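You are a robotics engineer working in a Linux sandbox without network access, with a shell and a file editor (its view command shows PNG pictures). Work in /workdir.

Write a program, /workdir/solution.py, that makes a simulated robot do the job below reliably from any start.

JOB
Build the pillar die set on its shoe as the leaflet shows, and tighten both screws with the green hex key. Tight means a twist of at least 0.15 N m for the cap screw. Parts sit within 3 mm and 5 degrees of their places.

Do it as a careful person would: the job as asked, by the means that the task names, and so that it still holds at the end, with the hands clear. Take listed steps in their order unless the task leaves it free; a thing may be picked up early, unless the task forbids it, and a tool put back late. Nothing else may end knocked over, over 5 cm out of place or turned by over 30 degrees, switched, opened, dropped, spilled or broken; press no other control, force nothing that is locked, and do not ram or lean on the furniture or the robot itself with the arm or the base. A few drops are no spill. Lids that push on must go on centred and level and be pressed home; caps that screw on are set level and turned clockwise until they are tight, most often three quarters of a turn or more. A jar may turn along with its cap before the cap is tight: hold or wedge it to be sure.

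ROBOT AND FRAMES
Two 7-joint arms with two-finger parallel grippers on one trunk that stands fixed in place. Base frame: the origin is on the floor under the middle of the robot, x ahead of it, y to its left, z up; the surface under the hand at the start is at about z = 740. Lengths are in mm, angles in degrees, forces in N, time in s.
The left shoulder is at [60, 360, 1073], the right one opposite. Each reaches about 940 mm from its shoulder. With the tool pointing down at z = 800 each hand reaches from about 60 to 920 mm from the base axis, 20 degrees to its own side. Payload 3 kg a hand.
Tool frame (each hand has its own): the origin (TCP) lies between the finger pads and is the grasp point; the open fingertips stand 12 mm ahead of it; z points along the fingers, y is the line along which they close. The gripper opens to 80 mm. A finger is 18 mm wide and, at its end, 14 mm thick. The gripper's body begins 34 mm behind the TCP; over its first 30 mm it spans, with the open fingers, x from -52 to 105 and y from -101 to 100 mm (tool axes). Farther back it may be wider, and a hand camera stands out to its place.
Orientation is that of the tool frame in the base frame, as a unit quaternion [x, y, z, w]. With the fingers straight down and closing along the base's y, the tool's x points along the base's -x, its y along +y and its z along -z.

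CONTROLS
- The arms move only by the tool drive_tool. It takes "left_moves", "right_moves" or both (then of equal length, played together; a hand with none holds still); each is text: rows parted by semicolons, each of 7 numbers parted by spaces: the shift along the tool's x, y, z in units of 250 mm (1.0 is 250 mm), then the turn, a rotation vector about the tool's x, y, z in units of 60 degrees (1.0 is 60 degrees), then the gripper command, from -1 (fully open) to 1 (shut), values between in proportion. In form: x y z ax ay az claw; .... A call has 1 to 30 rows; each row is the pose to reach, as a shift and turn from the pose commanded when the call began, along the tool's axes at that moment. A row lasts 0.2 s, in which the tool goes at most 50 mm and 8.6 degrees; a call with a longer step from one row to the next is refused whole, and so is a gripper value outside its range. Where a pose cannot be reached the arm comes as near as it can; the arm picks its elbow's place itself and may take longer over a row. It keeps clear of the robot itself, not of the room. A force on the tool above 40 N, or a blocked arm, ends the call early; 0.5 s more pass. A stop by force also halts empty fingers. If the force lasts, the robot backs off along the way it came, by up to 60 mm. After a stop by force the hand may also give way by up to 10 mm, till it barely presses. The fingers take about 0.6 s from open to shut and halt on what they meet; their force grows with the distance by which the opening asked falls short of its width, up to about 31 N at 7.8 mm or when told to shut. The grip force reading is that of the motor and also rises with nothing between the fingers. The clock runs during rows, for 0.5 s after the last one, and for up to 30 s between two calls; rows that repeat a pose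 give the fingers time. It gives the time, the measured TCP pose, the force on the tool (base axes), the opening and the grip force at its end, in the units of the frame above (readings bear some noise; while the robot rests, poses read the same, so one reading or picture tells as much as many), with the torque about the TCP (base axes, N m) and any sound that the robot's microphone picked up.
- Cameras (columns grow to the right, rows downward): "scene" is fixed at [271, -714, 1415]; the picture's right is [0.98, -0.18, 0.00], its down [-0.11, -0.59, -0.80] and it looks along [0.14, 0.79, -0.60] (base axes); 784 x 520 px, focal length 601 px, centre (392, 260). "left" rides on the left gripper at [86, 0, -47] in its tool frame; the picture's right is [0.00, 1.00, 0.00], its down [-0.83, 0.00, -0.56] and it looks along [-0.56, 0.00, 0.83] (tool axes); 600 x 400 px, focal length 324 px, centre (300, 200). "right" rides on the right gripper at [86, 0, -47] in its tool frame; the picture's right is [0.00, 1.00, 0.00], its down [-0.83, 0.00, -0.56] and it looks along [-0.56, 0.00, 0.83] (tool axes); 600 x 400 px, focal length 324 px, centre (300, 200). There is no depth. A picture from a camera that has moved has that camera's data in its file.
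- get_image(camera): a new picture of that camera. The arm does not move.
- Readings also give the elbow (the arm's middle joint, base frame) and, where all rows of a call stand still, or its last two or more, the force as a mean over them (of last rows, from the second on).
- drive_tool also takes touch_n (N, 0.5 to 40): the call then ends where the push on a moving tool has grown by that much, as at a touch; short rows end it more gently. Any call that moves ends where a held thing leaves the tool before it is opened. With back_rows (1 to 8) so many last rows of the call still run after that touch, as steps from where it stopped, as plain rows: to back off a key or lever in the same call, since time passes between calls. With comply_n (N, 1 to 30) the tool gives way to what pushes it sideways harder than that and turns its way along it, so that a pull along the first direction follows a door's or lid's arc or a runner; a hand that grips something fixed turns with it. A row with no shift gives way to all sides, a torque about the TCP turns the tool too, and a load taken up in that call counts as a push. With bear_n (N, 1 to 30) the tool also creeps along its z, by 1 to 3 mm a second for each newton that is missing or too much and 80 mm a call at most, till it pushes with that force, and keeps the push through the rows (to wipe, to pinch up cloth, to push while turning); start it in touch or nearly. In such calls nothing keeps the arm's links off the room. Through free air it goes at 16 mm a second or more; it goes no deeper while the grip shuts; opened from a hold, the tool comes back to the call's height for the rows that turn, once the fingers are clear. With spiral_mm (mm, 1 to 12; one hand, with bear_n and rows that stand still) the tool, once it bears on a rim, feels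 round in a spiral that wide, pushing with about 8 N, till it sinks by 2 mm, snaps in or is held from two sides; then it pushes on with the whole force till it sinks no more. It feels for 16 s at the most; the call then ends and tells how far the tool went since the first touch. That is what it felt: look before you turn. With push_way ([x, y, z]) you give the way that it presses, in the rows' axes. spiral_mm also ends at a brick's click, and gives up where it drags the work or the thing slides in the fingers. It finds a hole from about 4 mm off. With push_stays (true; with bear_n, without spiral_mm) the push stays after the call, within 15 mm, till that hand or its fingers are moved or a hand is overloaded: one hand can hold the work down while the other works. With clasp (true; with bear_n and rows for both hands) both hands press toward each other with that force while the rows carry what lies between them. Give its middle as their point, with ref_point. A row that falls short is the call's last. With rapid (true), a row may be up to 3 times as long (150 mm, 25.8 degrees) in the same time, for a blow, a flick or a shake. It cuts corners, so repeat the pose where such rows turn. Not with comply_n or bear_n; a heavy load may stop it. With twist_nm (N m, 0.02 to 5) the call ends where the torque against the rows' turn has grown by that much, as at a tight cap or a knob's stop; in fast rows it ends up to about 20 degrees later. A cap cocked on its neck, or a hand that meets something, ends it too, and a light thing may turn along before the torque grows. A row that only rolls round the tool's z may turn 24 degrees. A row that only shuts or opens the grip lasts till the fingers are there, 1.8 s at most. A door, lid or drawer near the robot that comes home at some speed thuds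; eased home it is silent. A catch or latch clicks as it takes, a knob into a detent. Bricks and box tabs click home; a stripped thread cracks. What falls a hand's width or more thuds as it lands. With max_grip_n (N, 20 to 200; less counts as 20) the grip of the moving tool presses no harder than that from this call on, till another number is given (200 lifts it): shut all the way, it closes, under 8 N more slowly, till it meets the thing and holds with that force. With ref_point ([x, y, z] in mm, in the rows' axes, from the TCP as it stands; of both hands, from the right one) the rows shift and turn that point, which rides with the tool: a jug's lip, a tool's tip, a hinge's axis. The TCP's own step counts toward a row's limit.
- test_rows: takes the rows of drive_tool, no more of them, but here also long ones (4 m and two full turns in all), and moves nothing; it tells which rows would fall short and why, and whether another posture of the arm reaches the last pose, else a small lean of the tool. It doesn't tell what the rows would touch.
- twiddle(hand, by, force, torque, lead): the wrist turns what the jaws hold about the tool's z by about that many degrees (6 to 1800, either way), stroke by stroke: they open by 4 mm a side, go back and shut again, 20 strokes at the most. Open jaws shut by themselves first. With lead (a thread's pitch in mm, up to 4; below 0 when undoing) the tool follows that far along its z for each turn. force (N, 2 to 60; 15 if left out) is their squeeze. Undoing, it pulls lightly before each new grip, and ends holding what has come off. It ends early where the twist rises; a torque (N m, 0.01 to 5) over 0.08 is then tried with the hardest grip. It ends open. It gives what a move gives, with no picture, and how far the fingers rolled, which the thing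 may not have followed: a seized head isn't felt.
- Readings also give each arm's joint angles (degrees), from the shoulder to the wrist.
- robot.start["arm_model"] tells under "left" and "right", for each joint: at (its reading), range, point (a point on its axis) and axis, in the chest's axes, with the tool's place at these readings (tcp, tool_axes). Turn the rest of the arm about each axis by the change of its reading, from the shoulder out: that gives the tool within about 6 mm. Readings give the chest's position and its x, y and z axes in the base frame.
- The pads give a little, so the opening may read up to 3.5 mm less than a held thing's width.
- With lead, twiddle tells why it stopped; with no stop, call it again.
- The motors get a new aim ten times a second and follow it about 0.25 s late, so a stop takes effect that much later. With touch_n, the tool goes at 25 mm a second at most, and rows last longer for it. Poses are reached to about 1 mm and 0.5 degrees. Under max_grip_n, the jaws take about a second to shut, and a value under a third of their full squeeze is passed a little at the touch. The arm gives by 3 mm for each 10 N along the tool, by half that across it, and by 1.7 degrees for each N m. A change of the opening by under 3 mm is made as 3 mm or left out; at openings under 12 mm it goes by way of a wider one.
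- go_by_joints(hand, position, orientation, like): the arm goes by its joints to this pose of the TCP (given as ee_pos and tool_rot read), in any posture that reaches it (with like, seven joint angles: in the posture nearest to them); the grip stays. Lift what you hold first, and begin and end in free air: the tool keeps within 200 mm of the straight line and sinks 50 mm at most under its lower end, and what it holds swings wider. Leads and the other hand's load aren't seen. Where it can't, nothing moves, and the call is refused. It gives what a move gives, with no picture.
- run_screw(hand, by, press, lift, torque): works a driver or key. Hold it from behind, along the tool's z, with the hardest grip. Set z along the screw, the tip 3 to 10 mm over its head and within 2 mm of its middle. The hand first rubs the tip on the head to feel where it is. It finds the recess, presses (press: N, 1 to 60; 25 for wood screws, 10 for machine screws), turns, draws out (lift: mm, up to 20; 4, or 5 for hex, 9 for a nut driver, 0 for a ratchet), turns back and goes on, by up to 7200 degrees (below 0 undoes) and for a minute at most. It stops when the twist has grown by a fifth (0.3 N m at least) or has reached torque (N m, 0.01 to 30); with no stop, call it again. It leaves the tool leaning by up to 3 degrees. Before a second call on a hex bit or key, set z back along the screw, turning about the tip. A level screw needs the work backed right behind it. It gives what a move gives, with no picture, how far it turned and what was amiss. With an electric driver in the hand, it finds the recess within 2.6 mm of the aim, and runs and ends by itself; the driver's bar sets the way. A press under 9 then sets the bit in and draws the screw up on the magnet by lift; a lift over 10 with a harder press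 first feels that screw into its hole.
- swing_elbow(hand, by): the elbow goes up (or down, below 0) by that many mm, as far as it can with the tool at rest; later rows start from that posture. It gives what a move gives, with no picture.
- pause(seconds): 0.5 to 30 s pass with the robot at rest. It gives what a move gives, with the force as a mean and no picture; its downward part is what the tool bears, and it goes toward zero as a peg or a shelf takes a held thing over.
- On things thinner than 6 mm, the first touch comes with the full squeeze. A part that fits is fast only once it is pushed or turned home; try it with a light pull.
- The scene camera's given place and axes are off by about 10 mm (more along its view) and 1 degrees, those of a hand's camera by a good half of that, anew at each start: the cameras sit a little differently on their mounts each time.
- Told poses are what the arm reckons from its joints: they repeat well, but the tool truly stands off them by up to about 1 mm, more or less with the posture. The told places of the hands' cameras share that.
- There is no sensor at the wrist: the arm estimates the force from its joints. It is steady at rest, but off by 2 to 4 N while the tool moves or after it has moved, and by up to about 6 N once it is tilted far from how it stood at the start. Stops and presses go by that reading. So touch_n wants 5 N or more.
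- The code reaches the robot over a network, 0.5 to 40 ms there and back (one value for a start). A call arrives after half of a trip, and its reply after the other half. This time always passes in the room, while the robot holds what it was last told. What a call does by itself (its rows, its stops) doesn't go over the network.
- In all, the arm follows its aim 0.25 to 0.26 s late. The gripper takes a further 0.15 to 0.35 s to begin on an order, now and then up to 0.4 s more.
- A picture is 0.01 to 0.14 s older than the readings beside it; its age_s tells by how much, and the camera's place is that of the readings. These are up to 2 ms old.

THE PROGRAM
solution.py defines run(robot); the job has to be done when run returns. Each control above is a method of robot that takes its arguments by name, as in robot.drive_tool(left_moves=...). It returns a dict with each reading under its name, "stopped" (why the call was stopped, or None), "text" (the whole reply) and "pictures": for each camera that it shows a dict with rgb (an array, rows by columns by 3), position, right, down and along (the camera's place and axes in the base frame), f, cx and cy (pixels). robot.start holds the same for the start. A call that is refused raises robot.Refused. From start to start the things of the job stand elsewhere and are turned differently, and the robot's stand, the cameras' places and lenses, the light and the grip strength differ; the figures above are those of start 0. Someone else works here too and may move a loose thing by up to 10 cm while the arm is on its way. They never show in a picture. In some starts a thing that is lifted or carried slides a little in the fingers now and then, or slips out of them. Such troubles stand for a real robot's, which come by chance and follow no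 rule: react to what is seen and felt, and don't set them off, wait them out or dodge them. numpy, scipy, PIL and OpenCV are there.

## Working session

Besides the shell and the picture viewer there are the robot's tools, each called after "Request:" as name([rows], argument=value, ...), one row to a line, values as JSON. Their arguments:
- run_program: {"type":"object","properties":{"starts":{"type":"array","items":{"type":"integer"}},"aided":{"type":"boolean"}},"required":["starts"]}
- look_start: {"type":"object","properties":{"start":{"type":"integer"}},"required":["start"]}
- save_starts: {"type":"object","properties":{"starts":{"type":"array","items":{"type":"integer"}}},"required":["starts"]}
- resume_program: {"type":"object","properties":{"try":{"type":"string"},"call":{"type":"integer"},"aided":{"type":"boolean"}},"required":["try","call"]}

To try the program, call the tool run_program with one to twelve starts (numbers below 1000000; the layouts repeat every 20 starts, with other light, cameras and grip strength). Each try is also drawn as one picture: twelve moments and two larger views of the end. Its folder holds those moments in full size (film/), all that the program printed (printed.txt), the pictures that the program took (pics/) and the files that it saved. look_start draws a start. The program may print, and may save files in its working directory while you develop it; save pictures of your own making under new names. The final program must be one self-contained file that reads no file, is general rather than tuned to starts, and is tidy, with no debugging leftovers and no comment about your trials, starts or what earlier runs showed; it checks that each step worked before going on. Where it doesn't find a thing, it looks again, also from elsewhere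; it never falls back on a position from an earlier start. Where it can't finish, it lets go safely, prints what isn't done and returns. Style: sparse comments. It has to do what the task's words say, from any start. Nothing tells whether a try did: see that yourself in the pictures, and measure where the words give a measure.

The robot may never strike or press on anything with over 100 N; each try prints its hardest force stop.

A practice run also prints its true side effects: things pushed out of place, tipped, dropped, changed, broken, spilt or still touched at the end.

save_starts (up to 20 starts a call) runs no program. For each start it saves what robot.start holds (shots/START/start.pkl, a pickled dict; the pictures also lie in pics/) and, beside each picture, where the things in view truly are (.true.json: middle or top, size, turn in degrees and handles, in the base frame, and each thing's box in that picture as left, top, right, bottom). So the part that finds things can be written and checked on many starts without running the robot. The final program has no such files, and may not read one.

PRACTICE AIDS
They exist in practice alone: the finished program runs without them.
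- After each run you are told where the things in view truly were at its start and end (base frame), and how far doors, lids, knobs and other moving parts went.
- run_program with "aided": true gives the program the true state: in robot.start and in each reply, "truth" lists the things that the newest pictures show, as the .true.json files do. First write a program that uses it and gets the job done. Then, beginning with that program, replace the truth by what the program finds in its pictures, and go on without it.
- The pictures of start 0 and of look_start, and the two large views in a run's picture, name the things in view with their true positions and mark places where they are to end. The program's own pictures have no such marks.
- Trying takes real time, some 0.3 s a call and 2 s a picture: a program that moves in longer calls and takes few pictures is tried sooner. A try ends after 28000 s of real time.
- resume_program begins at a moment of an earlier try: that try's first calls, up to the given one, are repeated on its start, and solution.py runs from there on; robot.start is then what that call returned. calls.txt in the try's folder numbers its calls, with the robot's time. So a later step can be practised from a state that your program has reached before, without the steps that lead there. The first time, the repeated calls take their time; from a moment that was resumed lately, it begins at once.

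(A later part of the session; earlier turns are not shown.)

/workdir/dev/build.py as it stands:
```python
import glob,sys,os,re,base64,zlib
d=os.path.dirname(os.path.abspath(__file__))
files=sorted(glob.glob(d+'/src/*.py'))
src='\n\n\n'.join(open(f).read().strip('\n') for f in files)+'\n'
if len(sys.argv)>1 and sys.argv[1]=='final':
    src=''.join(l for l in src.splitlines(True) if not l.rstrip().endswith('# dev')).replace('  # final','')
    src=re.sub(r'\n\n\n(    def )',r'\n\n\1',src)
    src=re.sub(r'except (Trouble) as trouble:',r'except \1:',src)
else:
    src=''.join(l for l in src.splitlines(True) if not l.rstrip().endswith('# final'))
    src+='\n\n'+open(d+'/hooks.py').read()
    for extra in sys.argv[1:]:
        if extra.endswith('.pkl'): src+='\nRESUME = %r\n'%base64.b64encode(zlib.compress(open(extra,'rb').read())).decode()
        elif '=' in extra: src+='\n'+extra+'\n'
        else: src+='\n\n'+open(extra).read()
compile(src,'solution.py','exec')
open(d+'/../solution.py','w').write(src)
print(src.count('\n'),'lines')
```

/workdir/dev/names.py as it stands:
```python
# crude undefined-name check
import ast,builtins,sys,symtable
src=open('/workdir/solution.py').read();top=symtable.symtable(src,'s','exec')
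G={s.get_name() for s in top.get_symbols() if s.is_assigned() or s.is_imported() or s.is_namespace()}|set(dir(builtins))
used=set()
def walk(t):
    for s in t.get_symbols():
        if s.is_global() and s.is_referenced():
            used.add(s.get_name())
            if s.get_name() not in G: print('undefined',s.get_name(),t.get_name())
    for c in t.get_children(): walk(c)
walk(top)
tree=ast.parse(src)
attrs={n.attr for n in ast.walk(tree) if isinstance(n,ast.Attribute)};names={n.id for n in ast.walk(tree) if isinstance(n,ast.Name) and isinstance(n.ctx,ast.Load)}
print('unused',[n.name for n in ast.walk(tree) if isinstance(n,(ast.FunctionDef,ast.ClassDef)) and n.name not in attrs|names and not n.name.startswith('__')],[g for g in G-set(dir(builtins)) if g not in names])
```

```bash
cd /workdir/dev; cut -c1-170 /tmp/mass.txt | awk 'NR%6==0' | head -30; python3 names.py; python3 build.py final; wc ../solution.py; sed -n 1,700p ../solution.py | head -c 29000
```

```text
OK  guide bush o rest [0. 0. 1.] at [   6. -130.   15.] 1 1s ['fit 1.2']
OK  shank plate rest [0. 0. 1.] at [-90. 168.  19.] 1 2s ['fit 1.0']
OK  cap screw on rest [0. 0. 1.] at [-160.   38.    2.] 1 1s ['fit 2.3']
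OK  die button rest [0. 0. 1.] at [-42. 255.  10.] 1 2s ['fit 2.5']
OK  dowel on the rest [-1.  0.  0.] at [  17. -154.    5.] 2 5s ['SET13.3', 'fit 8.8']
OK  stripper bri rest [-0.93  0.    0.35] at [-199.   28.    0.] 1 1s ['fit 5.0']
OK  guide bush o rest [-0.  0. -1.] at [-103.  199.   15.] 2 4s ['SET12.3', 'fit 5.6']
OK  shank plate rest [-1.  0.  0.] at [ 29. 130.  15.] 1 5s ['fit 8.3']
OK  cap screw on rest [-0.  0. -1.] at [  11. -165.   14.] 3 8s ['SET31.9', 'SET11.5', 'fit 8.1']
OK  blue top pla rest [0. 0. 1.] at [-32. 197.   7.] 1 1s ['fit 1.1']
OK  guide pillar rest [-1.  0.  0.] at [ -19. -339.   -4.] 1 0s ['fit 7.1']
OK  stripper bri rest [-1.  0.  0.] at [-47. 216.  14.] 2 7s ['SET 8.3', 'fit 5.2']
OK  punch rest [-1.    0.    0.08] at [ -70. -158.    8.] 1 1s ['fit 9.2']
OK  shank plate rest [-0.24 -0.57 -0.79] at [-172.   36.    9.] 2 7s ['SET 9.2', 'fit 5.6']
OK  die plate rest [-0. -1.  0.] at [ -89. -127.   39.] 1 2s ['fit 6.1']
OK  blue top pla rest [-1.  0.  0.] at [-158.  223.   14.] 2 9s ['SET13.4', 'fit 5.5']
OK  spring on th rest [-1.  0.  0.] at [-64. 216.  15.] 1 1s ['fit 7.1']
OK  guide bush o rest [0. 0. 1.] at [  3. 339.   3.] 1 1s ['fit 1.2']
OK  shank plate rest [0. 0. 1.] at [-165.  309.    7.] 1 3s ['fit 2.1']
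OK  cap screw on rest [0. 0. 1.] at [ -72. -137.   14.] 1 1s ['fit 2.4']
OK  die button rest [0. 0. 1.] at [-195.   97.   -2.] 1 15s ['fit 3.2']
OK  dowel on the rest [-1.  0.  0.] at [ 28. 105.   5.] 2 7s ['SET19.4', 'fit 9.5']
unused ['run'] ['run', 'UPTO']
2262 lines
  2262  14389 114398 ../solution.py
"""Builds the pillar die set on its shoe and tightens both cap screws with the hex key."""
import contextlib
import copy
import functools
import itertools
from dataclasses import dataclass, replace

import cv2
import numpy as np
from scipy.linalg import block_diag
from scipy.optimize import least_squares
from scipy.spatial import ConvexHull
from scipy.spatial.transform import Rotation

X, Y, Z = np.eye(3)


def first(row):
    return row[0]


# ---------------------------------------------------------------- poses (4 x 4, mm and degrees)

def pose(p=(0, 0, 0), R=np.eye(3)):
    T = np.eye(4)
    T[:3, :3], T[:3, 3] = R, p
    return T


def turn(axis, degrees):
    return pose(R=Rotation.from_rotvec(unit(axis) * degrees, degrees=True).as_matrix())


def unit(v):
    v = np.asarray(v, float)
    return v / np.maximum(np.linalg.norm(v, axis=-1, keepdims=True), 1e-12)


def inv(T):
    return pose(-T[:3, :3].T @ T[:3, 3], T[:3, :3].T)


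def apply(T, points):
    return np.asarray(points, float) @ T[:3, :3].T + T[:3, 3]


def spread(poses, points):
    return points @ poses[:, :3, :3].transpose(0, 2, 1) + poses[:, None, :3, 3]


def shifted(T, d):
    return pose(T[:3, 3] + d, T[:3, :3])


def nudged(T, twist):
    """T shifted by twist[:3] and turned about its own origin by twist[3:] (radians, outer axes)."""
    return pose(T[:3, 3] + twist[:3], Rotation.from_rotvec(twist[3:]).as_matrix() @ T[:3, :3])


def twist_between(A, B):
    return np.r_[B[:3, 3] - A[:3, 3], Rotation.from_matrix(B[:3, :3] @ A[:3, :3].T).as_rotvec()]


def gap(A, B):
    d = twist_between(A, B)
    return np.linalg.norm(d[:3]), np.degrees(np.linalg.norm(d[3:]))


def angle(a, b):
    return np.degrees(np.arccos(np.clip(unit(a) @ unit(b), -1, 1)))


def swing(a, b):
    """The smallest turn that takes direction a to direction b."""
    axis = np.cross(a, b)
    if np.linalg.norm(axis) < 1e-9:
        axis = np.cross(a, X if abs(unit(a)[0]) < 0.9 else Y)
    return turn(axis, angle(a, b))


def heading(v):
    return np.degrees(np.arctan2(v[1], v[0]))


def cross(a, b):
    return np.stack([a[..., 1] * b[..., 2] - a[..., 2] * b[..., 1], a[..., 2] * b[..., 0] - a[..., 0] * b[..., 2],
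                     a[..., 0] * b[..., 1] - a[..., 1] * b[..., 0]], -1)


def dot(a, b):
    return np.einsum('...i,...i', a, b)


DOWN = turn(Y, 180)


# ---------------------------------------------------------------- shapes

@dataclass
class Solid:
    """A block, or an upright rod where round. Holes are (x, y, radius) and run along z."""
    centre: np.ndarray
    half: np.ndarray
    round: bool
    colour: str
    holes: tuple
    bevel: float
    sink: float

    def distance(self, p):
        q = np.abs(p - self.centre)
        if self.round:
            a, b = np.hypot(q[..., 0], q[..., 1]) - self.half[0], q[..., 2] - self.half[2]
            return np.hypot(np.maximum(a, 0), np.maximum(b, 0)) + np.minimum(np.maximum(a, b), 0)
        q -= self.half
        return np.linalg.norm(np.maximum(q, 0), axis=-1) + np.minimum(q.max(-1), 0)

    def span(self, eye, rays, grow=0.0):
        """Where eye + t * ray enters and leaves the solid; it misses where enter > leave."""
        o, half = eye - self.centre, self.half + grow
        rays = np.where(np.abs(rays) < 1e-9, 1e-9, rays)
        a, b = (-half - o) / rays, (half - o) / rays
        enter, leave = np.minimum(a, b).max(-1), np.maximum(a, b).min(-1)
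        if self.round:
            aa = rays[..., 0] ** 2 + rays[..., 1] ** 2
            mid = -(rays[..., 0] * o[..., 0] + rays[..., 1] * o[..., 1]) / aa
            square = mid ** 2 - (o[..., 0] ** 2 + o[..., 1] ** 2 - half[0] ** 2) / aa
            root = np.sqrt(np.maximum(square, 0))
            enter, leave = np.maximum(enter, mid - root), np.where(square > 0, np.minimum(leave, mid + root), -np.inf)
        return enter, leave

    def edges(self, step):
        """Rows of point, tangent, the two face normals and the bevel (below 0 for a hole's rim)."""
        rows = []

        def ring(x, y, r, z, up, sign, bevel):
            a = np.linspace(0, 2 * np.pi, max(12, int(2 * np.pi * r / step)), endpoint=False)
            out = np.c_[np.cos(a), np.sin(a), 0 * a]
            rows.append(np.c_[r * out + [x, y, z], cross(Z, out), np.tile(up * Z, (len(a), 1)), sign * out, 0 * a + bevel])

        for up in (-1, 1):
            z = self.centre[2] + up * self.half[2]
            if self.round:
                ring(*self.centre[:2], self.half[0], z, up, 1, self.bevel)
            for x, y, r in self.holes:
                ring(x, y, r, z - up * self.sink, up, -1, -1)
        for k, s, t in itertools.product(range(0 if self.round else 3), (-1, 1), (-1, 1)):
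            along, n1, n2 = np.eye(3)[k], s * np.eye(3)[k - 1], t * np.eye(3)[k - 2]
            n = max(2, int(2 * self.half[k] / step))
            offsets = ((np.arange(n) + 0.5) / n * 2 - 1) * max(self.half[k] - 1, 1)
            points = self.centre + (n1 + n2) * self.half + np.outer(offsets, along)
            rows.append(np.c_[points, np.tile(np.r_[along, n1, n2, self.bevel], (n, 1))])
        return np.vstack(rows)

    def corners(self):
        if self.round:
            a = np.linspace(0, 2 * np.pi, 24, endpoint=False)
            return self.centre + self.half * np.vstack([np.c_[np.cos(a), np.sin(a), 0 * a + s] for s in (-1, 1)])
        return self.centre + self.half * np.array(list(itertools.product((-1, 1), repeat=3)))


def block(size_x, size_y, z0, z1, colour='', at=(0, 0), holes=(), bevel=0.5, sink=0.0):
    return Solid(np.array([*at, (z0 + z1) / 2]), np.array([size_x, size_y, z1 - z0]) / 2, False, colour, holes, bevel, sink)


def rod(diameter, z0, z1, colour='', at=(0, 0), bore=0, bevel=1.0, sink=0.0):
    holes = ((*at, bore / 2),) if bore else ()
    return Solid(np.array([*at, (z0 + z1) / 2]), np.array([diameter, diameter, z1 - z0]) / 2, True, colour, holes, bevel, sink)


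class Shape:
    def __init__(self, *solids, step=2.0):
        self.solids, self.step = solids, step
        rows = [s.edges(step) for s in solids]
        for i, row in enumerate(rows):
            outside = row[:, :3] + np.where(row[:, 12:] < 0, 0.3 + solids[i].sink, 0.3) * row[:, 6:9] + 0.3 * row[:, 9:12]
            keep = np.ones(len(row), bool)
            for other in solids[:i] + solids[i + 1:]:
                keep &= other.distance(outside) > 0
            rows[i] = row[keep]
        self.edges = np.vstack(rows)
        self.corners = np.vstack([s.corners() for s in solids])
        self.radius = np.linalg.norm(self.corners, axis=1).max()

    def distance(self, points):
        return np.min([s.distance(points) for s in self.solids], axis=0)

    def hides(self, eye, points, grow=-0.4):
        hidden = np.zeros(len(points), bool)
        for s in self.solids:
            enter, leave = s.span(eye, points - eye, grow if grow > 0 else min(grow, -0.45 * s.bevel))
            hidden |= (enter < leave) & (enter < 1) & (leave > 0)
        return hidden

    def outline(self, eye):
        """Edge points seen from eye, their tangents, outward normals and kinds (0 contour, 1 crease, 2 hole)."""
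        P, T, n1, n2, bevel = np.split(self.edges, [3, 6, 9, 12], axis=1)
        view = unit(eye - P)
        f1, f2, hole = dot(n1, view), dot(n2, view), bevel[:, 0] < 0
        seen = np.where(hole, f1 > 0.25, (f1 > 0) | (f2 > 0))
        crease = (f1 > 0) & (f2 > 0)
        normal = unit(np.where(crease[:, None], n1 + n2, np.abs(f2)[:, None] * n1 + np.abs(f1)[:, None] * n2))
        normal[hole] = n2[hole]
        P = P + np.maximum(bevel, 0) * (normal - n1 - n2)
        parts = [(P[seen], T[seen], normal[seen], np.where(hole, 2, crease.astype(int))[seen])]
        for s in self.solids:
            d = (eye - s.centre) * [1, 1, 0]
            reach, r = np.linalg.norm(d), s.half[0]
            if s.round and reach > 1.3 * r:
                n = max(2, int(2 * s.half[2] / self.step))
                heights = np.outer(((np.arange(n) + 0.5) / n * 2 - 1) * max(s.half[2] - s.bevel, 0.5), Z)
                for side in (-1, 1):
                    out = (d * r + side * cross(Z, d) * np.sqrt(reach ** 2 - r ** 2)) / reach ** 2
                    parts.append((s.centre + r * out + heights, np.tile(Z, (n, 1)), np.tile(out, (n, 1)), np.zeros(n, int)))
        P, T, normal, kind = (np.concatenate(c) for c in zip(*parts))
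        seen = ~self.hides(eye, P + 2.0 * (kind == 2)[:, None] * unit(eye - P))
        return P[seen], T[seen], normal[seen], kind[seen]


def skin(shape, step):
    """Points that cover a shape's surface."""
    points = []
    for s in shape.solids:
        grid = np.stack(np.meshgrid(*[np.linspace(-1, 1, int(np.ceil(2 * h / step)) + 1) for h in s.half]), -1).reshape(-1, 3)
        grid = grid[np.abs(grid).max(1) == 1]
        if s.round:
            grid[:, :2] = unit(grid[:, :2]) * np.abs(grid[:, :2]).max(1, keepdims=True)
        points.append(s.centre + grid * s.half)
    points = np.vstack(points)
    return points[shape.distance(points) > -0.01]


# ---------------------------------------------------------------- the bench and the gripper

# The bench frame lies in the middle of the board's top, x toward the racks.
TABLE, TABLE_HEIGHT = -12.0, 740.0
BOARD_HALF = np.array([130.0, 290.0])
SHOE_AT, SHOE_TOP = (-25.0, 0.0), 22.0
RACK_X, RACK_TOP = 102.0, 14.0
DOWEL_Y, PILLAR_Y, KEY_Y = 27.0, 64.0, -262.0


def pair(distance, radius):
    return (0, distance, radius), (0, -distance, radius)


BOARD = Shape(block(*2 * BOARD_HALF, TABLE, 0),
              block(30.5, 152, 0, RACK_TOP, at=(RACK_X, 205)),
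              block(30.5, 168, 0, RACK_TOP, at=(RACK_X, -195),
                    holes=((RACK_X, -125, 6.1), (RACK_X, -167, 3.6), (RACK_X, -205, 3.6))),
              block(24, 24, RACK_TOP, 34.3, at=(RACK_X, KEY_Y)), step=4)
SHOE = Shape(block(91.6, 172, 0, SHOE_TOP, holes=((0, 0, 7.3), *pair(DOWEL_Y, 5.8), *pair(PILLAR_Y, 8.9))))
NEST = Shape(block(112, 116, 0, 9, at=SHOE_AT), block(64, 192, 0, 9, at=SHOE_AT))
LANDMARK = Shape(*BOARD.solids, block(91.6, 172, 0, SHOE_TOP, at=SHOE_AT,
                                      holes=[(x + SHOE_AT[0], y, r) for x, y, r in SHOE.solids[0].holes]), step=4)
LEAFLET = Shape(block(6, 450, 8, 335, at=(3, 0)), step=100)

# The free part of the table, and the room beyond it that the arms keep out of: behind, to the left and to the right.
TABLE_LOW, TABLE_HIGH = (-210, -590), (510, 590)
SURROUNDINGS = Shape(block(400, 2000, TABLE, 880, at=(730, 0)), block(600, 400, TABLE, 880, at=(500, 810)),
                     block(800, 400, TABLE, 70, at=(190, -800)), step=500)

FINGER = Shape(block(18, 14, -8, 12, at=(0, 7)), block(20, 19, -16, -8, at=(0, 11.5)), block(21, 22, -34, -16, at=(0, 17)))
HAND = Shape(block(42, 203, -70, -34), block(62, 208, -112, -70), block(32, 32, -77, -45, at=(-36, 0)),
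             block(60, 16, -108, -62, at=(50, 0)), block(26, 28, -85, -51, at=(87, 0)), block(13, 28, -80, -60, at=(106.5, 0)),
             rod(90, -280, -107))


def on_table(points):
    return ((points[..., :2] > TABLE_LOW) & (points[..., :2] < TABLE_HIGH)).all(-1)


def finger_poses(width):
    return pose([0, width / 2, 0]), shifted(turn(Z, 180), [0, -width / 2, 0])


# ---------------------------------------------------------------- the parts

class Kind:
    """A sort of part, centred on its origin with z up as it is fitted. Plates are long along y."""

    def __init__(self, name, colour, *solids, reversible=False):
        self.name, self.colour, self.reversible = name, colour, reversible
        self.shape = Shape(*solids, step=1.5 if max(s.half.max() for s in solids) < 30 else 2.5)
        self.round = all(s.round for s in solids)
        self.skin = skin(self.shape, 7)
        self.bottom, self.top = self.shape.corners[:, 2].min(), self.shape.corners[:, 2].max()
        low, high = self.shape.corners.min(0), self.shape.corners.max(0)
        points = np.random.default_rng(0).uniform(low, high, (6000, 3))
        inside = np.array([s.distance(points) for s in solids])
        self.weight_at = points[inside.min(0) < 0].mean(0) * Z
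        for row, s in zip(inside, solids):
            for x, y, r in s.holes:
                row[np.hypot(points[:, 0] - x, points[:, 1] - y) < r] = 1
        apart, chosen = np.where(inside.min(0) < -1, np.inf, 0), []
        for _ in range(48):
            chosen.append(apart.argmax())
            apart = np.minimum(apart, np.linalg.norm(points - points[chosen[-1]], axis=1))
        self.flesh = points[chosen]
        self.flesh_colours = np.array([solids[i].colour or colour for i in inside.argmin(0)[chosen]])
        self.rests = self.resting_turns()

    def resting_turns(self):
        faces, downs = ConvexHull(self.shape.corners).equations, []
        for face in faces:
            foot = self.weight_at - (face[:3] @ self.weight_at + face[3]) * face[:3]
            x, y, z = np.abs(face[:3]) * [1, 1, -1 if self.reversible or face[2] < 0 else 1]
            down = np.array([np.hypot(x, y), 0, z] if self.round else [x, y, z])
            if (faces[:, :3] @ foot + faces[:, 3]).max() < 1e-6 and all(angle(down, d) > 8 for d in downs):
                downs.append(down)
        return [swing(down, -Z) for down in sorted(downs, key=lambda d: d[2])]
< truncated lines 337-354 >
...l', 'steel', rod(9.8, -22.5, 22.5), reversible=True)
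PILLAR = Kind('guide pillar', 'steel', rod(15.8, -56, 56, bevel=1.5), reversible=True)
DIE_PLATE = Kind('die plate', 'black', block(51.4, 77.4, -6, 6, holes=((0, 0, 12), *pair(DOWEL_Y, 6))), reversible=True)
BUTTON = Kind('die button', 'steel', rod(21.3, -10, 10, bore=12.2, sink=0.6), reversible=True)
BRIDGE = Kind('stripper bridge', 'yellow', block(28, 76, 2.2, 9, holes=((0, 0, 6.3), *pair(DOWEL_Y, 5.2)), sink=0.8),
              *[rod(19.5, -9, 2.2, at=(0, y), bore=10.4, sink=0.8) for y in (-DOWEL_Y, DOWEL_Y)])
SPRING = Kind('spring', 'red', rod(29.7, -25, 25, bore=16.9, bevel=1.7, sink=1.4), reversible=True)
BUSH = Kind('guide bush', 'bronze', rod(30.2, -15, -10, bore=16.9, sink=0.8), rod(23.4, -10, 15, bore=16.9, bevel=1.8, sink=0.8))
TOP_PLATE = Kind('blue top plate', 'blue', block(51.7, 167.7, -7, 7, holes=((0, 0, 6.6), *pair(DOWEL_Y, 4.35), *pair(PILLAR_Y, 12.9))),
                 reversible=True)
PUNCH = Kind('punch', 'gold', rod(17.5, 14, 22.5, 'steel'), rod(11.5, -22.5, 14))
SHANK_PLATE = Kind('shank plate', 'black', block(29.5, 75.6, -19, -5, holes=pair(DOWEL_Y, 4.9)), rod(19.8, -5, 19, 'steel', bevel=2))
SCREW = Kind('cap screw', 'black', rod(12.7, 6, 14, bore=6.8), rod(7.2, -14, 6, bevel=1.9))
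KEY = Kind('hex key', 'green', block(16, 70, 34.3, 50.5, bevel=3.6), rod(13.8, 21, 34.3), rod(6.4, -50.5, 21, 'black', bevel=0.3))


@dataclass(eq=False)
class Part:
    kind: Kind
    pose: np.ndarray = None
    fitted: bool = False
    in_hand: np.ndarray = None
    last: np.ndarray = None
    sought: bool = False
    missed: bool = False


# ---------------------------------------------------------------- pictures and edge fitting

SLOPE_UNIT = 4096


def camera_pose(picture):
    R = Rotation.from_matrix(np.array([picture['right'], picture['down'], picture['along']]).T).as_matrix()
    return pose(picture['position'], R)


class View:
    """A picture, its camera's pose, and the posed shapes that stand in its way."""

    def __init__(self, picture, camera, screens=()):
        self.rgb = np.asarray(picture['rgb'], np.uint8)
        self.f, self.centre = picture['f'], np.array([picture['cx'], picture['cy']]) - 0.5
        self.size = np.array(self.rgb.shape[1::-1])
        self.camera, self.screens, self.maps = camera, list(screens), {}
        smooth = cv2.GaussianBlur(self.rgb.astype(np.float32), (0, 0), 0.6)
        level = cv2.GaussianBlur(self.rgb.mean(2), (0, 0), 5)[..., None] + 25
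        self.slopes = [np.int16(np.round(SLOPE_UNIT * cv2.Sobel(smooth, cv2.CV_32F, *d) / (8 * level))) for d in ((1, 0), (0, 1))]

    @property
    def eye(self):
        return self.camera[:3, 3]

    def relocate(self):
        """Follows a new calibration of the arm that took the picture."""
        change = inv(self.arm.bench) @ self.told @ self.arm.lens @ inv(self.camera)
        self.camera, self.screens = change @ self.camera, [(shape, change @ T) for shape, T in self.screens]

    def project(self, points):
        q = (points - self.eye) @ self.camera[:3, :3]
        depth = np.maximum(q[..., 2], 1e-3)
        return q[..., :2] / depth[..., None] * self.f + self.centre, depth

    def rays(self, uv):
        d = (np.asarray(uv, float) - self.centre) / self.f
        return np.concatenate([d, np.ones(d.shape[:-1] + (1,))], -1) @ self.camera[:3, :3].T

    def on_level(self, uv, z):
        rays = self.rays(uv)
        return self.eye + rays * ((z - self.eye[2]) / np.minimum(rays[..., 2:], -1e-3))

    def shows(self, points, others=(), margin=3):
        uv, depth = self.project(points)
        seen = (depth > 20) & ((uv > margin) & (uv < self.size - 1 - margin)).all(-1)
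        middle = points.mean(0) if len(points) else self.eye
        extent = np.linalg.norm(points - middle, axis=1).max() if len(points) else 0
        sight = middle - self.eye
        for shape, T, grow in [(*s, 2.0) for s in self.screens] + [(*o, -0.4) for o in others]:
            along = np.clip((T[:3, 3] - self.eye) @ sight / max(sight @ sight, 1e-9), 0, 1)
            if np.linalg.norm(self.eye + along * sight - T[:3, 3]) < shape.radius + extent + 3:
                back = inv(T)
                seen &= ~shape.hides(apply(back, self.eye), apply(back, points), grow)
        return seen

    def sample(self, image, uv):
        uv = np.asarray(uv, np.float32)
        flat = np.resize(uv, (uv.size // 2048 + 1, 1024, 2)) if uv.size else np.zeros((1, 1, 2), np.float32)
        values = np.float32(cv2.remap(image, flat, None, cv2.INTER_LINEAR, borderMode=cv2.BORDER_REPLICATE))
        return values.reshape(-1, *image.shape[2:])[:uv.size // 2].reshape(uv.shape[:-1] + image.shape[2:])

    def strength(self, uv, normal):
        """How strong an edge with that normal is at uv (points by offsets by 2)."""
        gx, gy = (self.sample(g, uv) / SLOPE_UNIT for g in self.slopes)
        nx, ny = normal[:, :1, None], normal[:, 1:, None]
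        across, along = gx * nx + gy * ny, gy * nx - gx * ny
        return np.maximum(np.sqrt(dot(across, across)) - 0.5 * np.sqrt(dot(along, along)), 0)

    def trace(self, shape, T, others=()):
        """A posed shape's visible edges: points, pixels, pixel normals, pixels per mm along them, kinds."""
        P, tangent, outward, kind = shape.outline(apply(inv(T), self.eye))
        P = apply(T, P)
        seen = self.shows(P, others)
        P, tangent, outward, kind = P[seen], tangent[seen] @ T[:3, :3].T, outward[seen] @ T[:3, :3].T, kind[seen]
        uv, depth = self.project(P)
        R = self.camera[:3, :3]
        J = (self.f * R.T[:2] - (uv - self.centre)[..., None] * R.T[2]) / depth[:, None, None]
        normal = unit(np.einsum('nij,nj->ni', J, tangent)[:, ::-1] * [1, -1])
        lever = np.einsum('ni,nij->nj', normal, J)
        sign = np.where(dot(lever, outward) < 0, -1, 1)[:, None]
        return P, uv, normal * sign, lever * sign, kind

    def match(self, shape, T, reach, others=()):
        """For each visible edge point its twist Jacobian, pixels to the picture's edge and weight; the most that these could sum to."""
        P, uv, normal, lever, kind = self.trace(shape, T, others)
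        if len(P) < 4:
            return np.zeros((0, 6)), np.zeros(0), np.zeros(0), 0
        steps = np.arange(-np.ceil(reach) - 1, np.ceil(reach) + 2)
        s = self.strength(uv[:, None] + steps[:, None] * normal[:, None], normal)
        left, mid, right = s[:, :-2], s[:, 1:-1], s[:, 2:]
        worth = np.where((mid >= left) & (mid > right), mid / (mid + 0.1), 0) * np.exp(-(steps[1:-1] / reach) ** 2)
        best, each = worth.argmax(1), np.arange(len(P))
        left, mid, right = left[each, best], mid[each, best], right[each, best]
        miss = steps[1:-1][best] + 0.5 * (right - left) / np.maximum(2 * mid - left - right, 1e-9)
        full = np.where(kind == 1, 0.4, 1)
        weight = np.where(worth[each, best] > 0, np.clip((mid - 0.012) / 0.06, 0, 1), 0) * full
        return np.c_[lever, cross(P - T[:3, 3], lever)], np.where(weight > 0, miss, 0), weight, full.sum()


def stiffness(mm, degrees, axes=np.eye(4)):
    R = block_diag(axes[:3, :3], axes[:3, :3])
    return R * np.r_[np.broadcast_to(mm, 3), np.radians(np.broadcast_to(degrees, 3))] ** -2.0 @ R.T


def fit(shape, T, views, prior, others=(), reaches=(5, 4, 3, 2, 2, 2), home=None):
    """Moves T onto the views' edges, held to home by the prior. Gives the pose and what the views tell of it."""
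    home = T if home is None else home
    for reach in reaches:
        matches = [v.match(shape, T, reach, others) for v in views]
        step = np.zeros(6)
        for _ in range(3):
            H, g = np.zeros((6, 6)), np.zeros(6)
            for J, miss, weight, _ in matches:
                w = weight / (1 + ((miss - J @ step) / (0.3 * reach)) ** 2)
                H, g = H + J.T @ (J * w[:, None]), g + J.T @ (w * miss)
            step = np.linalg.solve(H + prior, g - prior @ twist_between(home, T))
        T = nudged(T, step)
    return T, H


def adjust(views, free, fixed, others=(), reaches=(5, 4, 3, 2, 2, 2)):
    """Fits the free bodies (shape, pose, prior) and the views' cameras together, held by the fixed bodies."""
    homes = [T for _, T, _ in free] + [v.camera for v in views]
    prior = block_diag(*[K for _, _, K in free], *[stiffness(0.8, 0.2)] * len(views))
    poses = list(homes)
    for reach in reaches:
        bodies, rows = [(shape, T) for (shape, _, _), T in zip(free, poses)] + fixed, []
        for (k, view), (i, (shape, T)) in itertools.product(enumerate(views, len(free)), enumerate(bodies)):
            J, miss, weight, _ = view.match(shape, T, reach, [*bodies[:i], *bodies[i + 1:], *others])
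            whole = np.zeros((len(J), len(homes), 6))
            whole[:, k] = -np.c_[J[:, :3], J[:, 3:] + cross(T[:3, 3] - view.eye, J[:, :3])]
            if i < len(free):
                whole[:, i] = J
            rows.append((whole.reshape(len(J), len(prior)), miss, weight))
        J, miss, weight = (np.concatenate(column) for column in zip(*rows))
        pull, step = prior @ np.ravel([twist_between(a, b) for a, b in zip(homes, poses)]), np.zeros(len(prior))
        for _ in range(3):
            w = weight / (1 + ((miss - J @ step) / (0.3 * reach)) ** 2)
            step = np.linalg.solve(J.T @ (J * w[:, None]) + prior, J.T @ (w * miss) - pull)
        poses = [nudged(T, twist) for T, twist in zip(poses, step.reshape(-1, 6))]
        for view, T in zip(views, poses[len(free):]):
            view.camera = T
    return poses[:len(free)]


def slide(shape, T, view, reach, others=()):
    """T shifted across the view, by up to reach pixels, to where its edges fit best."""
    P, uv, normal, _, _ = view.trace(shape, T, others)
    if len(P) < 4:
        return T
    some = slice(None, None, 1 + len(P) // 250)
    grid = np.linspace(-reach, reach, 2 * int(reach / 1.5) + 1)
    shifts = np.stack(np.meshgrid(grid, grid), -1).reshape(-1, 2)
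    s = view.strength(uv[some, None] + shifts, normal[some])
    du, dv = shifts[(s / (s + 0.06)).mean(0).argmax()]
    return shifted(T, view.camera[:3, :3] @ [du, dv, 0] * view.project(P.mean(0))[1] / view.f)


def support(shape, T, views, others=()):
    """The share of a posed shape's edges that the views show."""
    matches = [v.match(shape, T, 2, others) for v in views]
    return sum(weight @ np.exp(-miss ** 2) for _, miss, weight, _ in matches) / (sum(m[3] for m in matches) + 10)


# ---------------------------------------------------------------- kinematics

def spin(axis, q):
    K = np.cross(np.eye(3), axis)
    q = np.asarray(q)[..., None, None]
    return np.eye(3) + np.sin(q) * K + (1 - np.cos(q)) * (K @ K)


def times(R, v):
    return np.einsum('...ij,...j->...i', R, v)


def one_axis(axis, p, q):
    return np.arctan2(dot(cross(p, q), axis), dot(p, q) - dot(p, axis) * dot(q, axis))


def two_axes(a, b, p, q, branch):
    """Angles about a and b, b first, that take p to q; nan where there are none."""
    c = a @ b
    u, v = (c * dot(p, b) - dot(q, a)) / (c * c - 1), (c * dot(q, a) - dot(p, b)) / (c * c - 1)
    square = (dot(p, p) - u * u - v * v - 2 * u * v * c) / (1 - c * c)
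    w = branch * np.sqrt(np.where(square >= 0, square, np.nan))
    middle = u[..., None] * a + v[..., None] * b + w[..., None] * np.cross(a, b)
    return one_axis(a, middle, q), one_axis(b, p, middle)


class Linkage:
    """One arm's joints in the base frame, with balls that cover its links."""

    def __init__(self, model, chest):
        self.rest = np.array(model['at'])
        self.low, self.high = np.array(model['range']).T
        self.points = apply(chest, model['point'])
        self.axes = unit(model['axis']) @ chest[:3, :3].T
        self.tool = chest @ pose(model['tcp'], Rotation.from_matrix(np.array(model['tool_axes']).T).as_matrix())
        shoulder, elbow, wrist = self.points[[0, 3, 4]]
        balls = [(2, shoulder + t * (self.points[2] - shoulder), 75) for t in (0, 0.4, 0.8)] + [(3, elbow, 95)]
        balls += [(4, wrist + t * self.axes[4] * np.sign((elbow - wrist) @ self.axes[4]), 68) for t in (100, 190, 280)]
        balls += [(5, wrist + t * self.axes[5], r) for t, r in ((-70, 60), (0, 62), (70, 60))]
        balls += [(6, apply(self.tool, [0, 0, -z]), r) for z, r in ((135, 52), (200, 55), (255, 52))]
        balls += [(7, apply(self.tool, p), r) for p, r in (((0, -70, -70), 48), ((0, 70, -70), 48), ((0, 0, -60), 56),
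                                                           ((92, 0, -66), 26), ((0, -48, -8), 26), ((0, 48, -8), 26))]
        self.ball_link, self.ball_at, self.ball_radius = (np.array(c) for c in zip(*balls))

    def frames(self, q):
        q = np.radians(np.asarray(q, float) - self.rest)
        R, t = np.broadcast_to(np.eye(3), q.shape[:-1] + (3, 3)), np.zeros(q.shape[:-1] + (3,))
        out = [(R, t)]
        for i in range(7):
            S = spin(self.axes[i], q[..., i])
            R, t = R @ S, t + times(R, self.points[i] - S @ self.points[i])
            out.append((R, t))
        return out

    def tool_poses(self, q):
        R, t = self.frames(q)[7]
        T = np.tile(np.eye(4), t.shape[:-1] + (1, 1))
        T[..., :3, :3], T[..., :3, 3] = R, t
        return T @ self.tool

    def balls(self, q):
        frames = self.frames(q)
        return np.stack([frames[k][0] @ p + frames[k][1] for k, p in zip(self.ball_link, self.ball_at)], -2)

    def postures(self, T):
        """A sample of all the joint angles that put the tool at T."""
        a, (shoulder, elbow, wrist, hand) = self.axes, self.points[[0, 3, 4, 6]]
        q7 = np.radians(np.repeat(np.arange(self.low[6] + 3, self.high[6] - 2, 2.5), 4) - self.rest[6])
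        flip_wrist, flip_shoulder = np.resize([1, 1, -1, -1], len(q7)), np.resize([1, -1], len(q7))
        whole, back = T @ inv(self.tool), spin(a[6], -q7)
        R, t = whole[:3, :3] @ back, apply(whole, hand - back @ hand)
        u, v = wrist - elbow, shoulder - elbow
        u, v = u - (u @ a[3]) * a[3], v - (v @ a[3]) * a[3]
        reach = R @ wrist + t - shoulder
        cosine = (u @ u + v @ v - dot(reach, reach)) / (2 * np.linalg.norm(u) * np.linalg.norm(v))
        folded = one_axis(a[3], u, v)
        q4 = folded - np.sign(folded) * np.arccos(np.where(np.abs(cosine) <= 1, cosine, np.nan))
        q5, q6 = two_axes(a[4], a[5], times(R.transpose(0, 2, 1), shoulder - t) - wrist,
                          spin(a[3], -q4) @ (shoulder - elbow) + elbow - wrist, flip_wrist)
        upper = R @ (spin(a[3], q4) @ spin(a[4], q5) @ spin(a[5], q6)).transpose(0, 2, 1)
        q1, q2 = two_axes(a[0], a[1], np.tile(a[2], (len(q7), 1)), upper @ a[2], flip_shoulder)
        q3 = one_axis(a[2], a[1], (spin(a[1], -q2) @ spin(a[0], -q1) @ upper) @ a[1])
        q = (np.degrees(np.c_[q1, q2, q3, q4, q5, q6, q7]) + self.rest - self.low) % 360 + self.low
        return q[(q <= self.high).all(1)]

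    def follow(self, q, T):
        """The joint ang
```

```bash
cd /workdir/dev; cat src/35_arm.py src/40_cell.py src/42_board.py
```

```text
# ---------------------------------------------------------------- one arm

class Trouble(Exception):
    """Something went wrong that another try may mend."""


class Lost(Exception):
    """The job can't go on."""


class Arm:
    """Moves one arm and takes its pictures. Poses are in the bench frame, as this arm reckons it."""

    def __init__(self, robot, side):
        self.robot, self.side = robot, side
        self.sign = 1 if side == 'left' else -1
        self.linkage = Linkage(robot.start['arm_model'][side], pose(robot.start['chest position']))
        self.bench = pose([0, 0, TABLE_HEIGHT - TABLE])
        self.claw, self.load, self.parked, self.bound_for, self.aim = -1.0, None, False, [], np.eye(4)
        self.read(robot.start)
        self.home = self.told
        self.told_lens = inv(self.told) @ camera_pose(robot.start['pictures'][side])
        self.lens, self.gain = self.told_lens, np.ones(3)

    def read(self, reply):
        position, rotation, joints, force, self.width = (
            reply[f'{self.side}_{key}'] for key in ('ee_pos', 'tool_rot', 'joint angles', 'force', 'width'))
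        self.told = pose(position, Rotation.from_quat(rotation).as_matrix())
        self.said, self.torque = reply['text'], reply[self.side + '_wrist_torque'][2]  # dev
        self.joints, self.force = np.array(joints), np.array(force) @ self.bench[:3, :3]
        note(self.side, 't', reply['t'], 'at', self.tool[:3, 3], 'F', self.force, 'w', self.width, 'q', self.joints.round(), reply['stopped'] or '')  # dev
        if self.load and (self.width < 2.5 or 'left the tool' in (reply['stopped'] or '')):
            part, self.load = self.load, None
            part.last = self.tool @ part.in_hand
            raise Trouble(f'the {part.kind.name} slipped out')
        return reply

    @property
    def tool(self):
        return inv(self.bench) @ self.told

    @property
    def wrist(self):
        """How far the wrist has rolled from its end stop in the sense that drives a screw in."""
        same_way = self.linkage.axes[6] @ self.linkage.tool[:3, 2] > 0
        return self.joints[6] - self.linkage.low[6] if same_way else self.linkage.high[6] - self.joints[6]

    def balls(self, joints=None):
        return apply(inv(self.bench), self.linkage.balls(self.joints if joints is None else joints))

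    def postures(self, T):
        return self.linkage.postures(self.bench @ T)

    def follow(self, joints, T):
        """The joint angles after a straight move from these to T; None where it can't be made."""
        start = self.linkage.tool_poses(joints)
        twist = twist_between(start, self.bench @ T)
        count = int(np.linalg.norm(twist[:3]) / 45) + 1
        for k in range(1, count + 1):
            if joints is not None:
                joints = self.linkage.follow(joints, nudged(start, twist * k / count))
        return joints

    def gripper(self):
        return [(HAND, self.tool)] + [(FINGER, self.tool @ F) for F in finger_poses(self.width + 5.5 * bool(self.load))]

    def rows(self, rows, **options):
        text = ';'.join(' '.join(f'{v:.5f}' for v in row) for row in rows)
        try:
            return self.read(self.robot.drive_tool(**{self.side + '_moves': text}, **options))
        except self.robot.Refused as refusal:
            raise Trouble(f'a move was refused: {refusal}') from refusal

    def steadied(self):
        """The tool's pose, with the scatter of its last arrival halved."""
        mm, degrees = gap(self.tool, self.aim)
        return nudged(self.tool, twist_between(self.tool, self.aim) / 2) if mm < 1.2 and degrees < 0.7 else self.tool

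    def move(self, goal, step=40.0, **options):
        """Goes straight to the goal in rows of step mm; gives the reason where it was stopped."""
        while True:
            here, self.aim = self.steadied(), goal
            d = twist_between(np.eye(4), inv(here) @ goal)
            d[3:] = np.degrees(d[3:])
            n = int(np.ceil(max(np.linalg.norm(d[:3]) / step, np.linalg.norm(d[3:]) / 8, 1)))
            shares = np.arange(1, min(n, 29) + 1) / n
            rows = [[*d[:3] * s / 250, *d[3:] * s / 60, self.claw] for s in [*shares, shares[-1]]]
            stopped = self.rows(rows, **options)['stopped']
            if stopped or n < 30 or gap(self.tool, goal)[0] > np.linalg.norm(d[:3]) - step:
                return stopped

    def shift(self, d, step=40.0, **options):
        return self.move(shifted(self.tool, d), step, **options)

    def roll(self, degrees, step, pivot, **options):
        """Rolls the tool about its z through the pivot. Long rows are allowed only while the TCP hardly moves."""
        step = min(step, max(np.degrees(1.7 / max(np.hypot(*pivot[:2]), 1)), 8.4))
        n = int(max(np.ceil(abs(degrees) / step), 1))
        rows = [[0, 0, 0, 0, 0, degrees * k / n / 60, self.claw] for k in range(1, min(n, 30) + 1)]
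        stopped = self.rows(rows, ref_point=pivot.tolist(), **options)['stopped']
        return stopped if stopped or n <= 30 else self.roll(degrees * (n - 30) / n, step, pivot, **options)

    def feel_for_hole(self, force, radius):
        self.rows([[0] * 6 + [self.claw]] * 2, bear_n=force, spiral_mm=radius, push_way=(-self.tool[2, :3]).tolist())

    def go(self, goal, joints):
        T = self.bench @ goal
        return self.read(self.robot.go_by_joints(
            hand=self.side, position=T[:3, 3].tolist(), like=np.asarray(joints).tolist(),
            orientation=Rotation.from_matrix(T[:3, :3]).as_quat().tolist()))['stopped']

    def jaws(self, width, **options):
        self.claw = float(np.clip(1 - width / 40, -1, 1))
        self.rows([[0] * 6 + [self.claw]], **options)

    def rest(self, seconds=0.5):
        self.read(self.robot.pause(seconds=seconds))

    def view(self, screens=()):
        self.rest()
        picture = self.robot.get_image(camera=self.side)['pictures'][self.side]
        self.told = pose(self.told[:3, 3], (camera_pose(picture) @ inv(self.told_lens))[:3, :3])
        view = View(picture, self.tool @ self.lens, self.gripper()[1:] + list(screens))
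        view.arm, view.told = self, self.told
        keep(view, picture)  # dev
        return view

    def aimed(self, target, distance, yaw, pitch):
        """The tool pose that puts the target in the middle of the picture."""
        R = turn(Z, yaw) @ turn(Y, pitch) @ DOWN
        return shifted(R, target - apply(R @ self.lens, distance * Z))
# ---------------------------------------------------------------- both arms in the room

def raised(T, level):
    return shifted(T, max(level - T[2, 3], 0) * Z)


def between(a, b):
    return np.linspace(a, b, int(np.abs(a - b).max() / 2.5) + 2)


class Cell:
    """Moves the arms clear of each other and of what is on the table."""

    def __init__(self, robot):
        self.robot = robot
        self.arms = Arm(robot, 'left'), Arm(robot, 'right')
        self.mishaps, self.knocks = [], 0
        self.relief = Relief([(Shape(block(2000, 2000, TABLE, 130), step=500), np.eye(4))])

    def other(self, arm):
        return self.arms[arm is self.arms[0]]

    def nearer(self, point):
        return self.arms[int(apply(self.arms[0].bench, point)[1] < 0)]

    def spacing(self, arm, joints):
        other = self.other(arm)
        theirs = other.balls(np.array([other.joints, *other.bound_for]))
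        apart = np.linalg.norm(arm.balls(joints)[..., None, None, :] - theirs, axis=-1)
        return (apart - arm.linkage.ball_radius[:, None, None] - other.linkage.ball_radius).min((-1, -2, -3))

    def links_clear(self, arm, joints):
        links = np.flatnonzero((arm.linkage.ball_link >= 4) & (arm.linkage.ball_link <= 6))
        return self.relief.headroom(arm.balls(joints)[..., links, :] - np.outer(arm.linkage.ball_radius[links], 0.8 * Z), 30) > 0

    def cramp(self, arm, joints):
        """Grows as the arm nears the other one's shoulder, which the robot keeps it away from."""
        apart = np.linalg.norm(arm.linkage.balls(joints) - self.other(arm).linkage.points[0], axis=-1) - arm.linkage.ball_radius
        return (np.maximum(150 - apart.min(-1), 0) / 25) ** 2

    def posture(self, arm, T, beside=False, moving=1.0):
        """The easiest joint angles for that pose and their cost; beside keeps off the other arm as it stands."""
        q = arm.postures(T)
        cost = arm.linkage.strain(q) + moving * np.abs(q - arm.joints).max(1, initial=0) / 150
        q, cost = q[np.argsort(cost)[:16]], np.sort(cost)[:16]
        if len(q):
            cost = np.where(self.links_clear(arm, q), cost + self.cramp(arm, q), np.inf)
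            if beside:
                cost = np.where(self.spacing(arm, q) > 20, cost, np.inf)
        return (q[cost.argmin()], cost.min()) if len(q) and cost.min() < 100 else (None, np.inf)

    def misgivings(self, arm, T):
        """A cost for tool poses like those at which something has gone wrong."""
        return sum(3 * np.exp(-np.sum(np.divide(gap(T, bad), (15, 25)) ** 2)) for which, bad in self.mishaps if which is arm)

    def path_clear(self, arm, path, stray):
        """Whether the joint path has room, also where the arm strays from it by that much between its ends."""
        points = np.vstack([HAND_SKIN[::5]] + [apply(F, FINGER.corners) for F in finger_poses(arm.width)]
                           + ([apply(arm.load.in_hand, arm.load.kind.skin[::3])] if arm.load else []))
        tools = inv(arm.bench) @ arm.linkage.tool_poses(path)
        points = spread(tools, points)
        stray = np.minimum(np.linalg.norm(tools[:, None, :3, 3] - tools[[0, -1], :3, 3], axis=-1).min(1) / 5, stray)
        room = np.where(stray > 25, self.relief.headroom(points, 40), self.relief.headroom(points, 20))
        return (room > 18 + stray).all() and self.links_clear(arm, path).all()

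    def route(self, arm, goal, joints):
        for stray, level in itertools.product((45, 0), (-np.inf, *range(80, 440, 25))):
            start, end = raised(arm.tool, level), raised(goal, level)
            at_start, at_end = arm.follow(arm.joints, start), arm.follow(joints, end)
            if at_start is not None and at_end is not None and self.path_clear(arm, between(at_start, at_end), stray):
                whole = np.vstack([between(arm.joints, at_start), between(at_start, at_end), between(at_end, joints)])
                return start, end, at_end, self.spacing(arm, whole).min()

    def travel(self, arm, goal, joints=None, remedies=None):
        """Takes the tool through free air to above the goal, and down to it. Where there is no way, it tries the remedies in turn."""
        joints = self.posture(arm, goal)[0] if joints is None else joints
        remedies = (self.make_way, self.unwind) if remedies is None else remedies
        if joints is not None and (route := self.route(arm, goal, joints)):
            start, end, at_end, spacing = route
            note('travel', arm.side, goal[:3, 3], 'level', start[2, 3].round(), end[2, 3].round(), 'spacing', spacing.round(), joints.round())  # dev
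            if spacing < 10:
                self.make_way(arm)
            arm.parked = False
            with contextlib.suppress(self.robot.Refused):
                self.leg(arm, start)
                if gap(arm.tool, start)[0] < 10:
                    self.leg(arm, end, at_end)
                    return self.leg(arm, goal)
        note('NO WAY', arm.side, arm.joints, goal[:3, 3], joints, len(remedies))  # dev
        if joints is None or not remedies:
            raise Trouble(f'the {arm.side} arm has no way there')
        remedies[0](arm)
        self.travel(arm, goal, joints, remedies[1:])

    def leg(self, arm, goal, joints=None):
        """One stretch of a route: straight, or by the joints where these are given. A stopped arm goes back the way it came."""
        def head_for(T, q):
            return (gap(arm.tool, T)[0] > 2 and arm.move(T, 33)) if joints is None else arm.go(T, q)

        back = arm.tool, arm.joints
        if head_for(goal, joints):
            self.knocks += 1
            with contextlib.suppress(self.robot.Refused):
                head_for(*back)
            raise (Trouble if self.knocks < 8 else Lost)(f'the {arm.side} arm was stopped on its way')

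    def make_way(self, arm):
        self.park(self.other(arm))

    def unwind(self, arm):
        """Goes up, further ahead if the robot's body is in the way, then straight out to its own side, where the elbow settles."""
        for ahead in (0, 60, 60):
            if arm.move(shifted(raised(arm.tool, 260), ahead * arm.bench[0, :3])):
                break
            if arm.tool[2, 3] > 250:
                arm.move(inv(arm.bench) @ shifted(DOWN, [500, 520 * arm.sign, 1080]))
                break

    def park(self, arm):
        if not arm.parked:
            arm.parked = True
            self.travel(arm, inv(arm.bench) @ shifted(DOWN, [400, 560 * arm.sign, 1080]), remedies=[self.unwind])
            arm.parked = True

    def withdraw(self):
        for arm in self.arms:
            with contextlib.suppress(Trouble):
                self.travel(arm, inv(arm.bench) @ arm.home)

    def vantages(self, arm, points, distances, earlier, things, pitches, partner):
        """Poses from which the arm's camera sees the points, unlike the earlier views; the best first."""
        target, options = points.mean(0), []
        for distance, yaw, pitch in itertools.product(distances, range(-180, 180, 20), pitches):
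            T = arm.aimed(target, distance, yaw, pitch)
            camera = T @ arm.lens
            if self.relief.headroom(apply(T, np.vstack([HAND_SKIN[::5], [[0, -54, 12], [0, 54, 12]]])), 20) < 20:
                continue
            joints, cost = self.posture(arm, T, beside=bool(partner))
            if joints is not None:
                hidden = np.zeros(len(points), bool)
                for shape, place in things:
                    hidden |= shape.hides(apply(inv(place), camera[:3, 3]), apply(inv(place), points))
                cost += 12 * hidden.mean() + 0.3 * (pitch < 0) + (distance - distances[0]) / 30
                cost += sum(4 * np.exp(-(angle(v.eye - target, camera[:3, 3] - target) / 28) ** 2)
                            + 2 * np.exp(-(gap(v.camera, camera)[1] / 55) ** 2) for v in earlier)
                if partner:
                    cost += 7 * np.exp(-(camera[:3, 2] @ partner.tool[:3, 1] / 0.55) ** 2)
                options.append((cost, T, joints))
        return sorted(options, key=first)

    def look(self, arm, points, distances, earlier=(), things=(), pitches=(0, 16, 32), partner=None):
        """A list of one view of the points, or of none. A partner stays where it is, and is seen across its jaws."""
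        for _, T, joints in self.vantages(arm, points, distances, earlier, things, pitches, partner)[:10]:
            route = self.route(arm, T, joints)
            if route is None or partner and route[3] < 10:
                continue
            try:
                self.travel(arm, T, joints, [] if partner else [self.make_way])
            except Trouble:
                continue
            return [arm.view(self.other(arm).gripper())]
        return []
# ---------------------------------------------------------------- finding the board, calibrating the cameras

def board_in(view):
    """The board's pose in a view from high above, or None."""
    cell, n = 4, 150
    x, y = np.mgrid[-n:n + 1, -n:n + 1] * cell
    points = np.stack([x, y, 0 * x], -1) + view.on_level(view.centre, 0)
    rgb = np.log(view.sample(view.rgb, view.project(points)[0]) + 8)
    seen = view.shows(points.reshape(-1, 3)).reshape(x.shape)
    blue = rgb[..., 2] - rgb[..., 0]
    blue = np.clip(blue - np.mean(np.percentile(blue[seen], [15, 92])), -0.3, 0.3).astype(np.float32) * seen
    guesses = []
    for yaw in range(-90, 90, 3):
        local = np.abs(apply(turn(Z, -yaw), np.stack([x, y, 0 * x], -1)[55:-55, 55:-55])[..., :2]) - BOARD_HALF
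        inside, around = local.max(-1) < 0, np.abs(local.max(-1) - 20) < 20
        response = cv2.filter2D(blue, -1, (inside / inside.sum() - around / around.sum()).astype(np.float32))
        guesses.append((response.max(), yaw, points.reshape(-1, 3)[response.argmax()]))
    _, yaw, middle = max(guesses, key=first)
    fits = [fit_landmark(view, shifted(turn(Z, yaw + flip), middle))[0] for flip in (0, 180)]
    best = max(fits, key=lambda T: support(LANDMARK, T, [view]))
    note('board', yaw, middle, best[:3, 3], [support(LANDMARK, T, [view]) for T in fits])  # dev
    if support(LANDMARK, best, [view]) > 0.4:
        return shifted(turn(Z, heading(best[:3, 0])), best[:3, 3] * [1, 1, 0])


def fit_landmark(view, T):
    fits = (fit(LANDMARK, slide(LANDMARK, T, view, 30), [view], stiffness(20, 3), reaches=(10, 8, 6, 5, 4, 3, 3, 2, 2)),
            fit(LANDMARK, T, [view], stiffness(20, 3), reaches=(3, 3, 2, 2, 2)))
    return max(fits, key=lambda found: support(LANDMARK, found[0], [view]))


def find_board(cell):
    for arm, x, y in zip(itertools.cycle(cell.arms), (540, 540, 680, 680, 480, 480), (20, -80, 200, -250, 300, -350)):
        cell.park(cell.other(arm))
        for view in cell.look(arm, np.array([[x, y, 0.0]]), [520], pitches=(24, 32)):
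            board = board_in(view)
            if board is not None:
                for each in cell.arms:
                    each.bench = each.bench @ board
                return view
    raise Lost('the board was not found')


def calibrate(arm, views):
    """Finds where the arm's camera truly sits and where the board lies, and corrects the views."""
    fits = [(v, *fit_landmark(v, np.eye(4))) for v in views]
    fits = [(v.told, inv(v.camera) @ T, H) for v, T, H in fits if support(LANDMARK, T, [v]) > 0.45]
    if len(fits) < 3:
        return False
    weights = [np.linalg.cholesky(np.linalg.inv(np.linalg.inv(H + 1e-9 * np.eye(6)) + np.linalg.inv(stiffness(0.3, 0.05)))).T
               for _, _, H in fits]

    def unpack(x):
        return arm.told_lens @ nudged(np.eye(4), x[:6]), nudged(arm.bench, x[6:])

    def misses(x):
        lens, bench = unpack(x)
        each = [W @ twist_between(np.eye(4), inv(bench) @ told @ lens @ seen) for (told, seen, _), W in zip(fits, weights)]
        return np.r_[np.ravel(each), (bench[2, 3] - TABLE_HEIGHT + TABLE) / 0.4, np.degrees(bench[:2, 2]) / 0.3,
                     x[:3] / 8, np.degrees(x[3:6])]

    result = least_squares(misses, np.zeros(12), x_scale=np.repeat([1, 0.01, 1, 0.01], 3), loss='soft_l1', f_scale=2)
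    arm.lens, arm.bench = unpack(result.x)
    note('calibrated', arm.side, len(fits), 'of', len(views), result.x[:6] * [1, 1, 1, 57.3, 57.3, 57.3], 'bench', arm.bench[:3, 3], Rotation.from_matrix(arm.bench[:3, :3]).as_rotvec(degrees=True), 'rms', np.sqrt(np.mean(result.fun ** 2)).round(2))  # dev
    for v in views:
        v.relocate()
    return True
```

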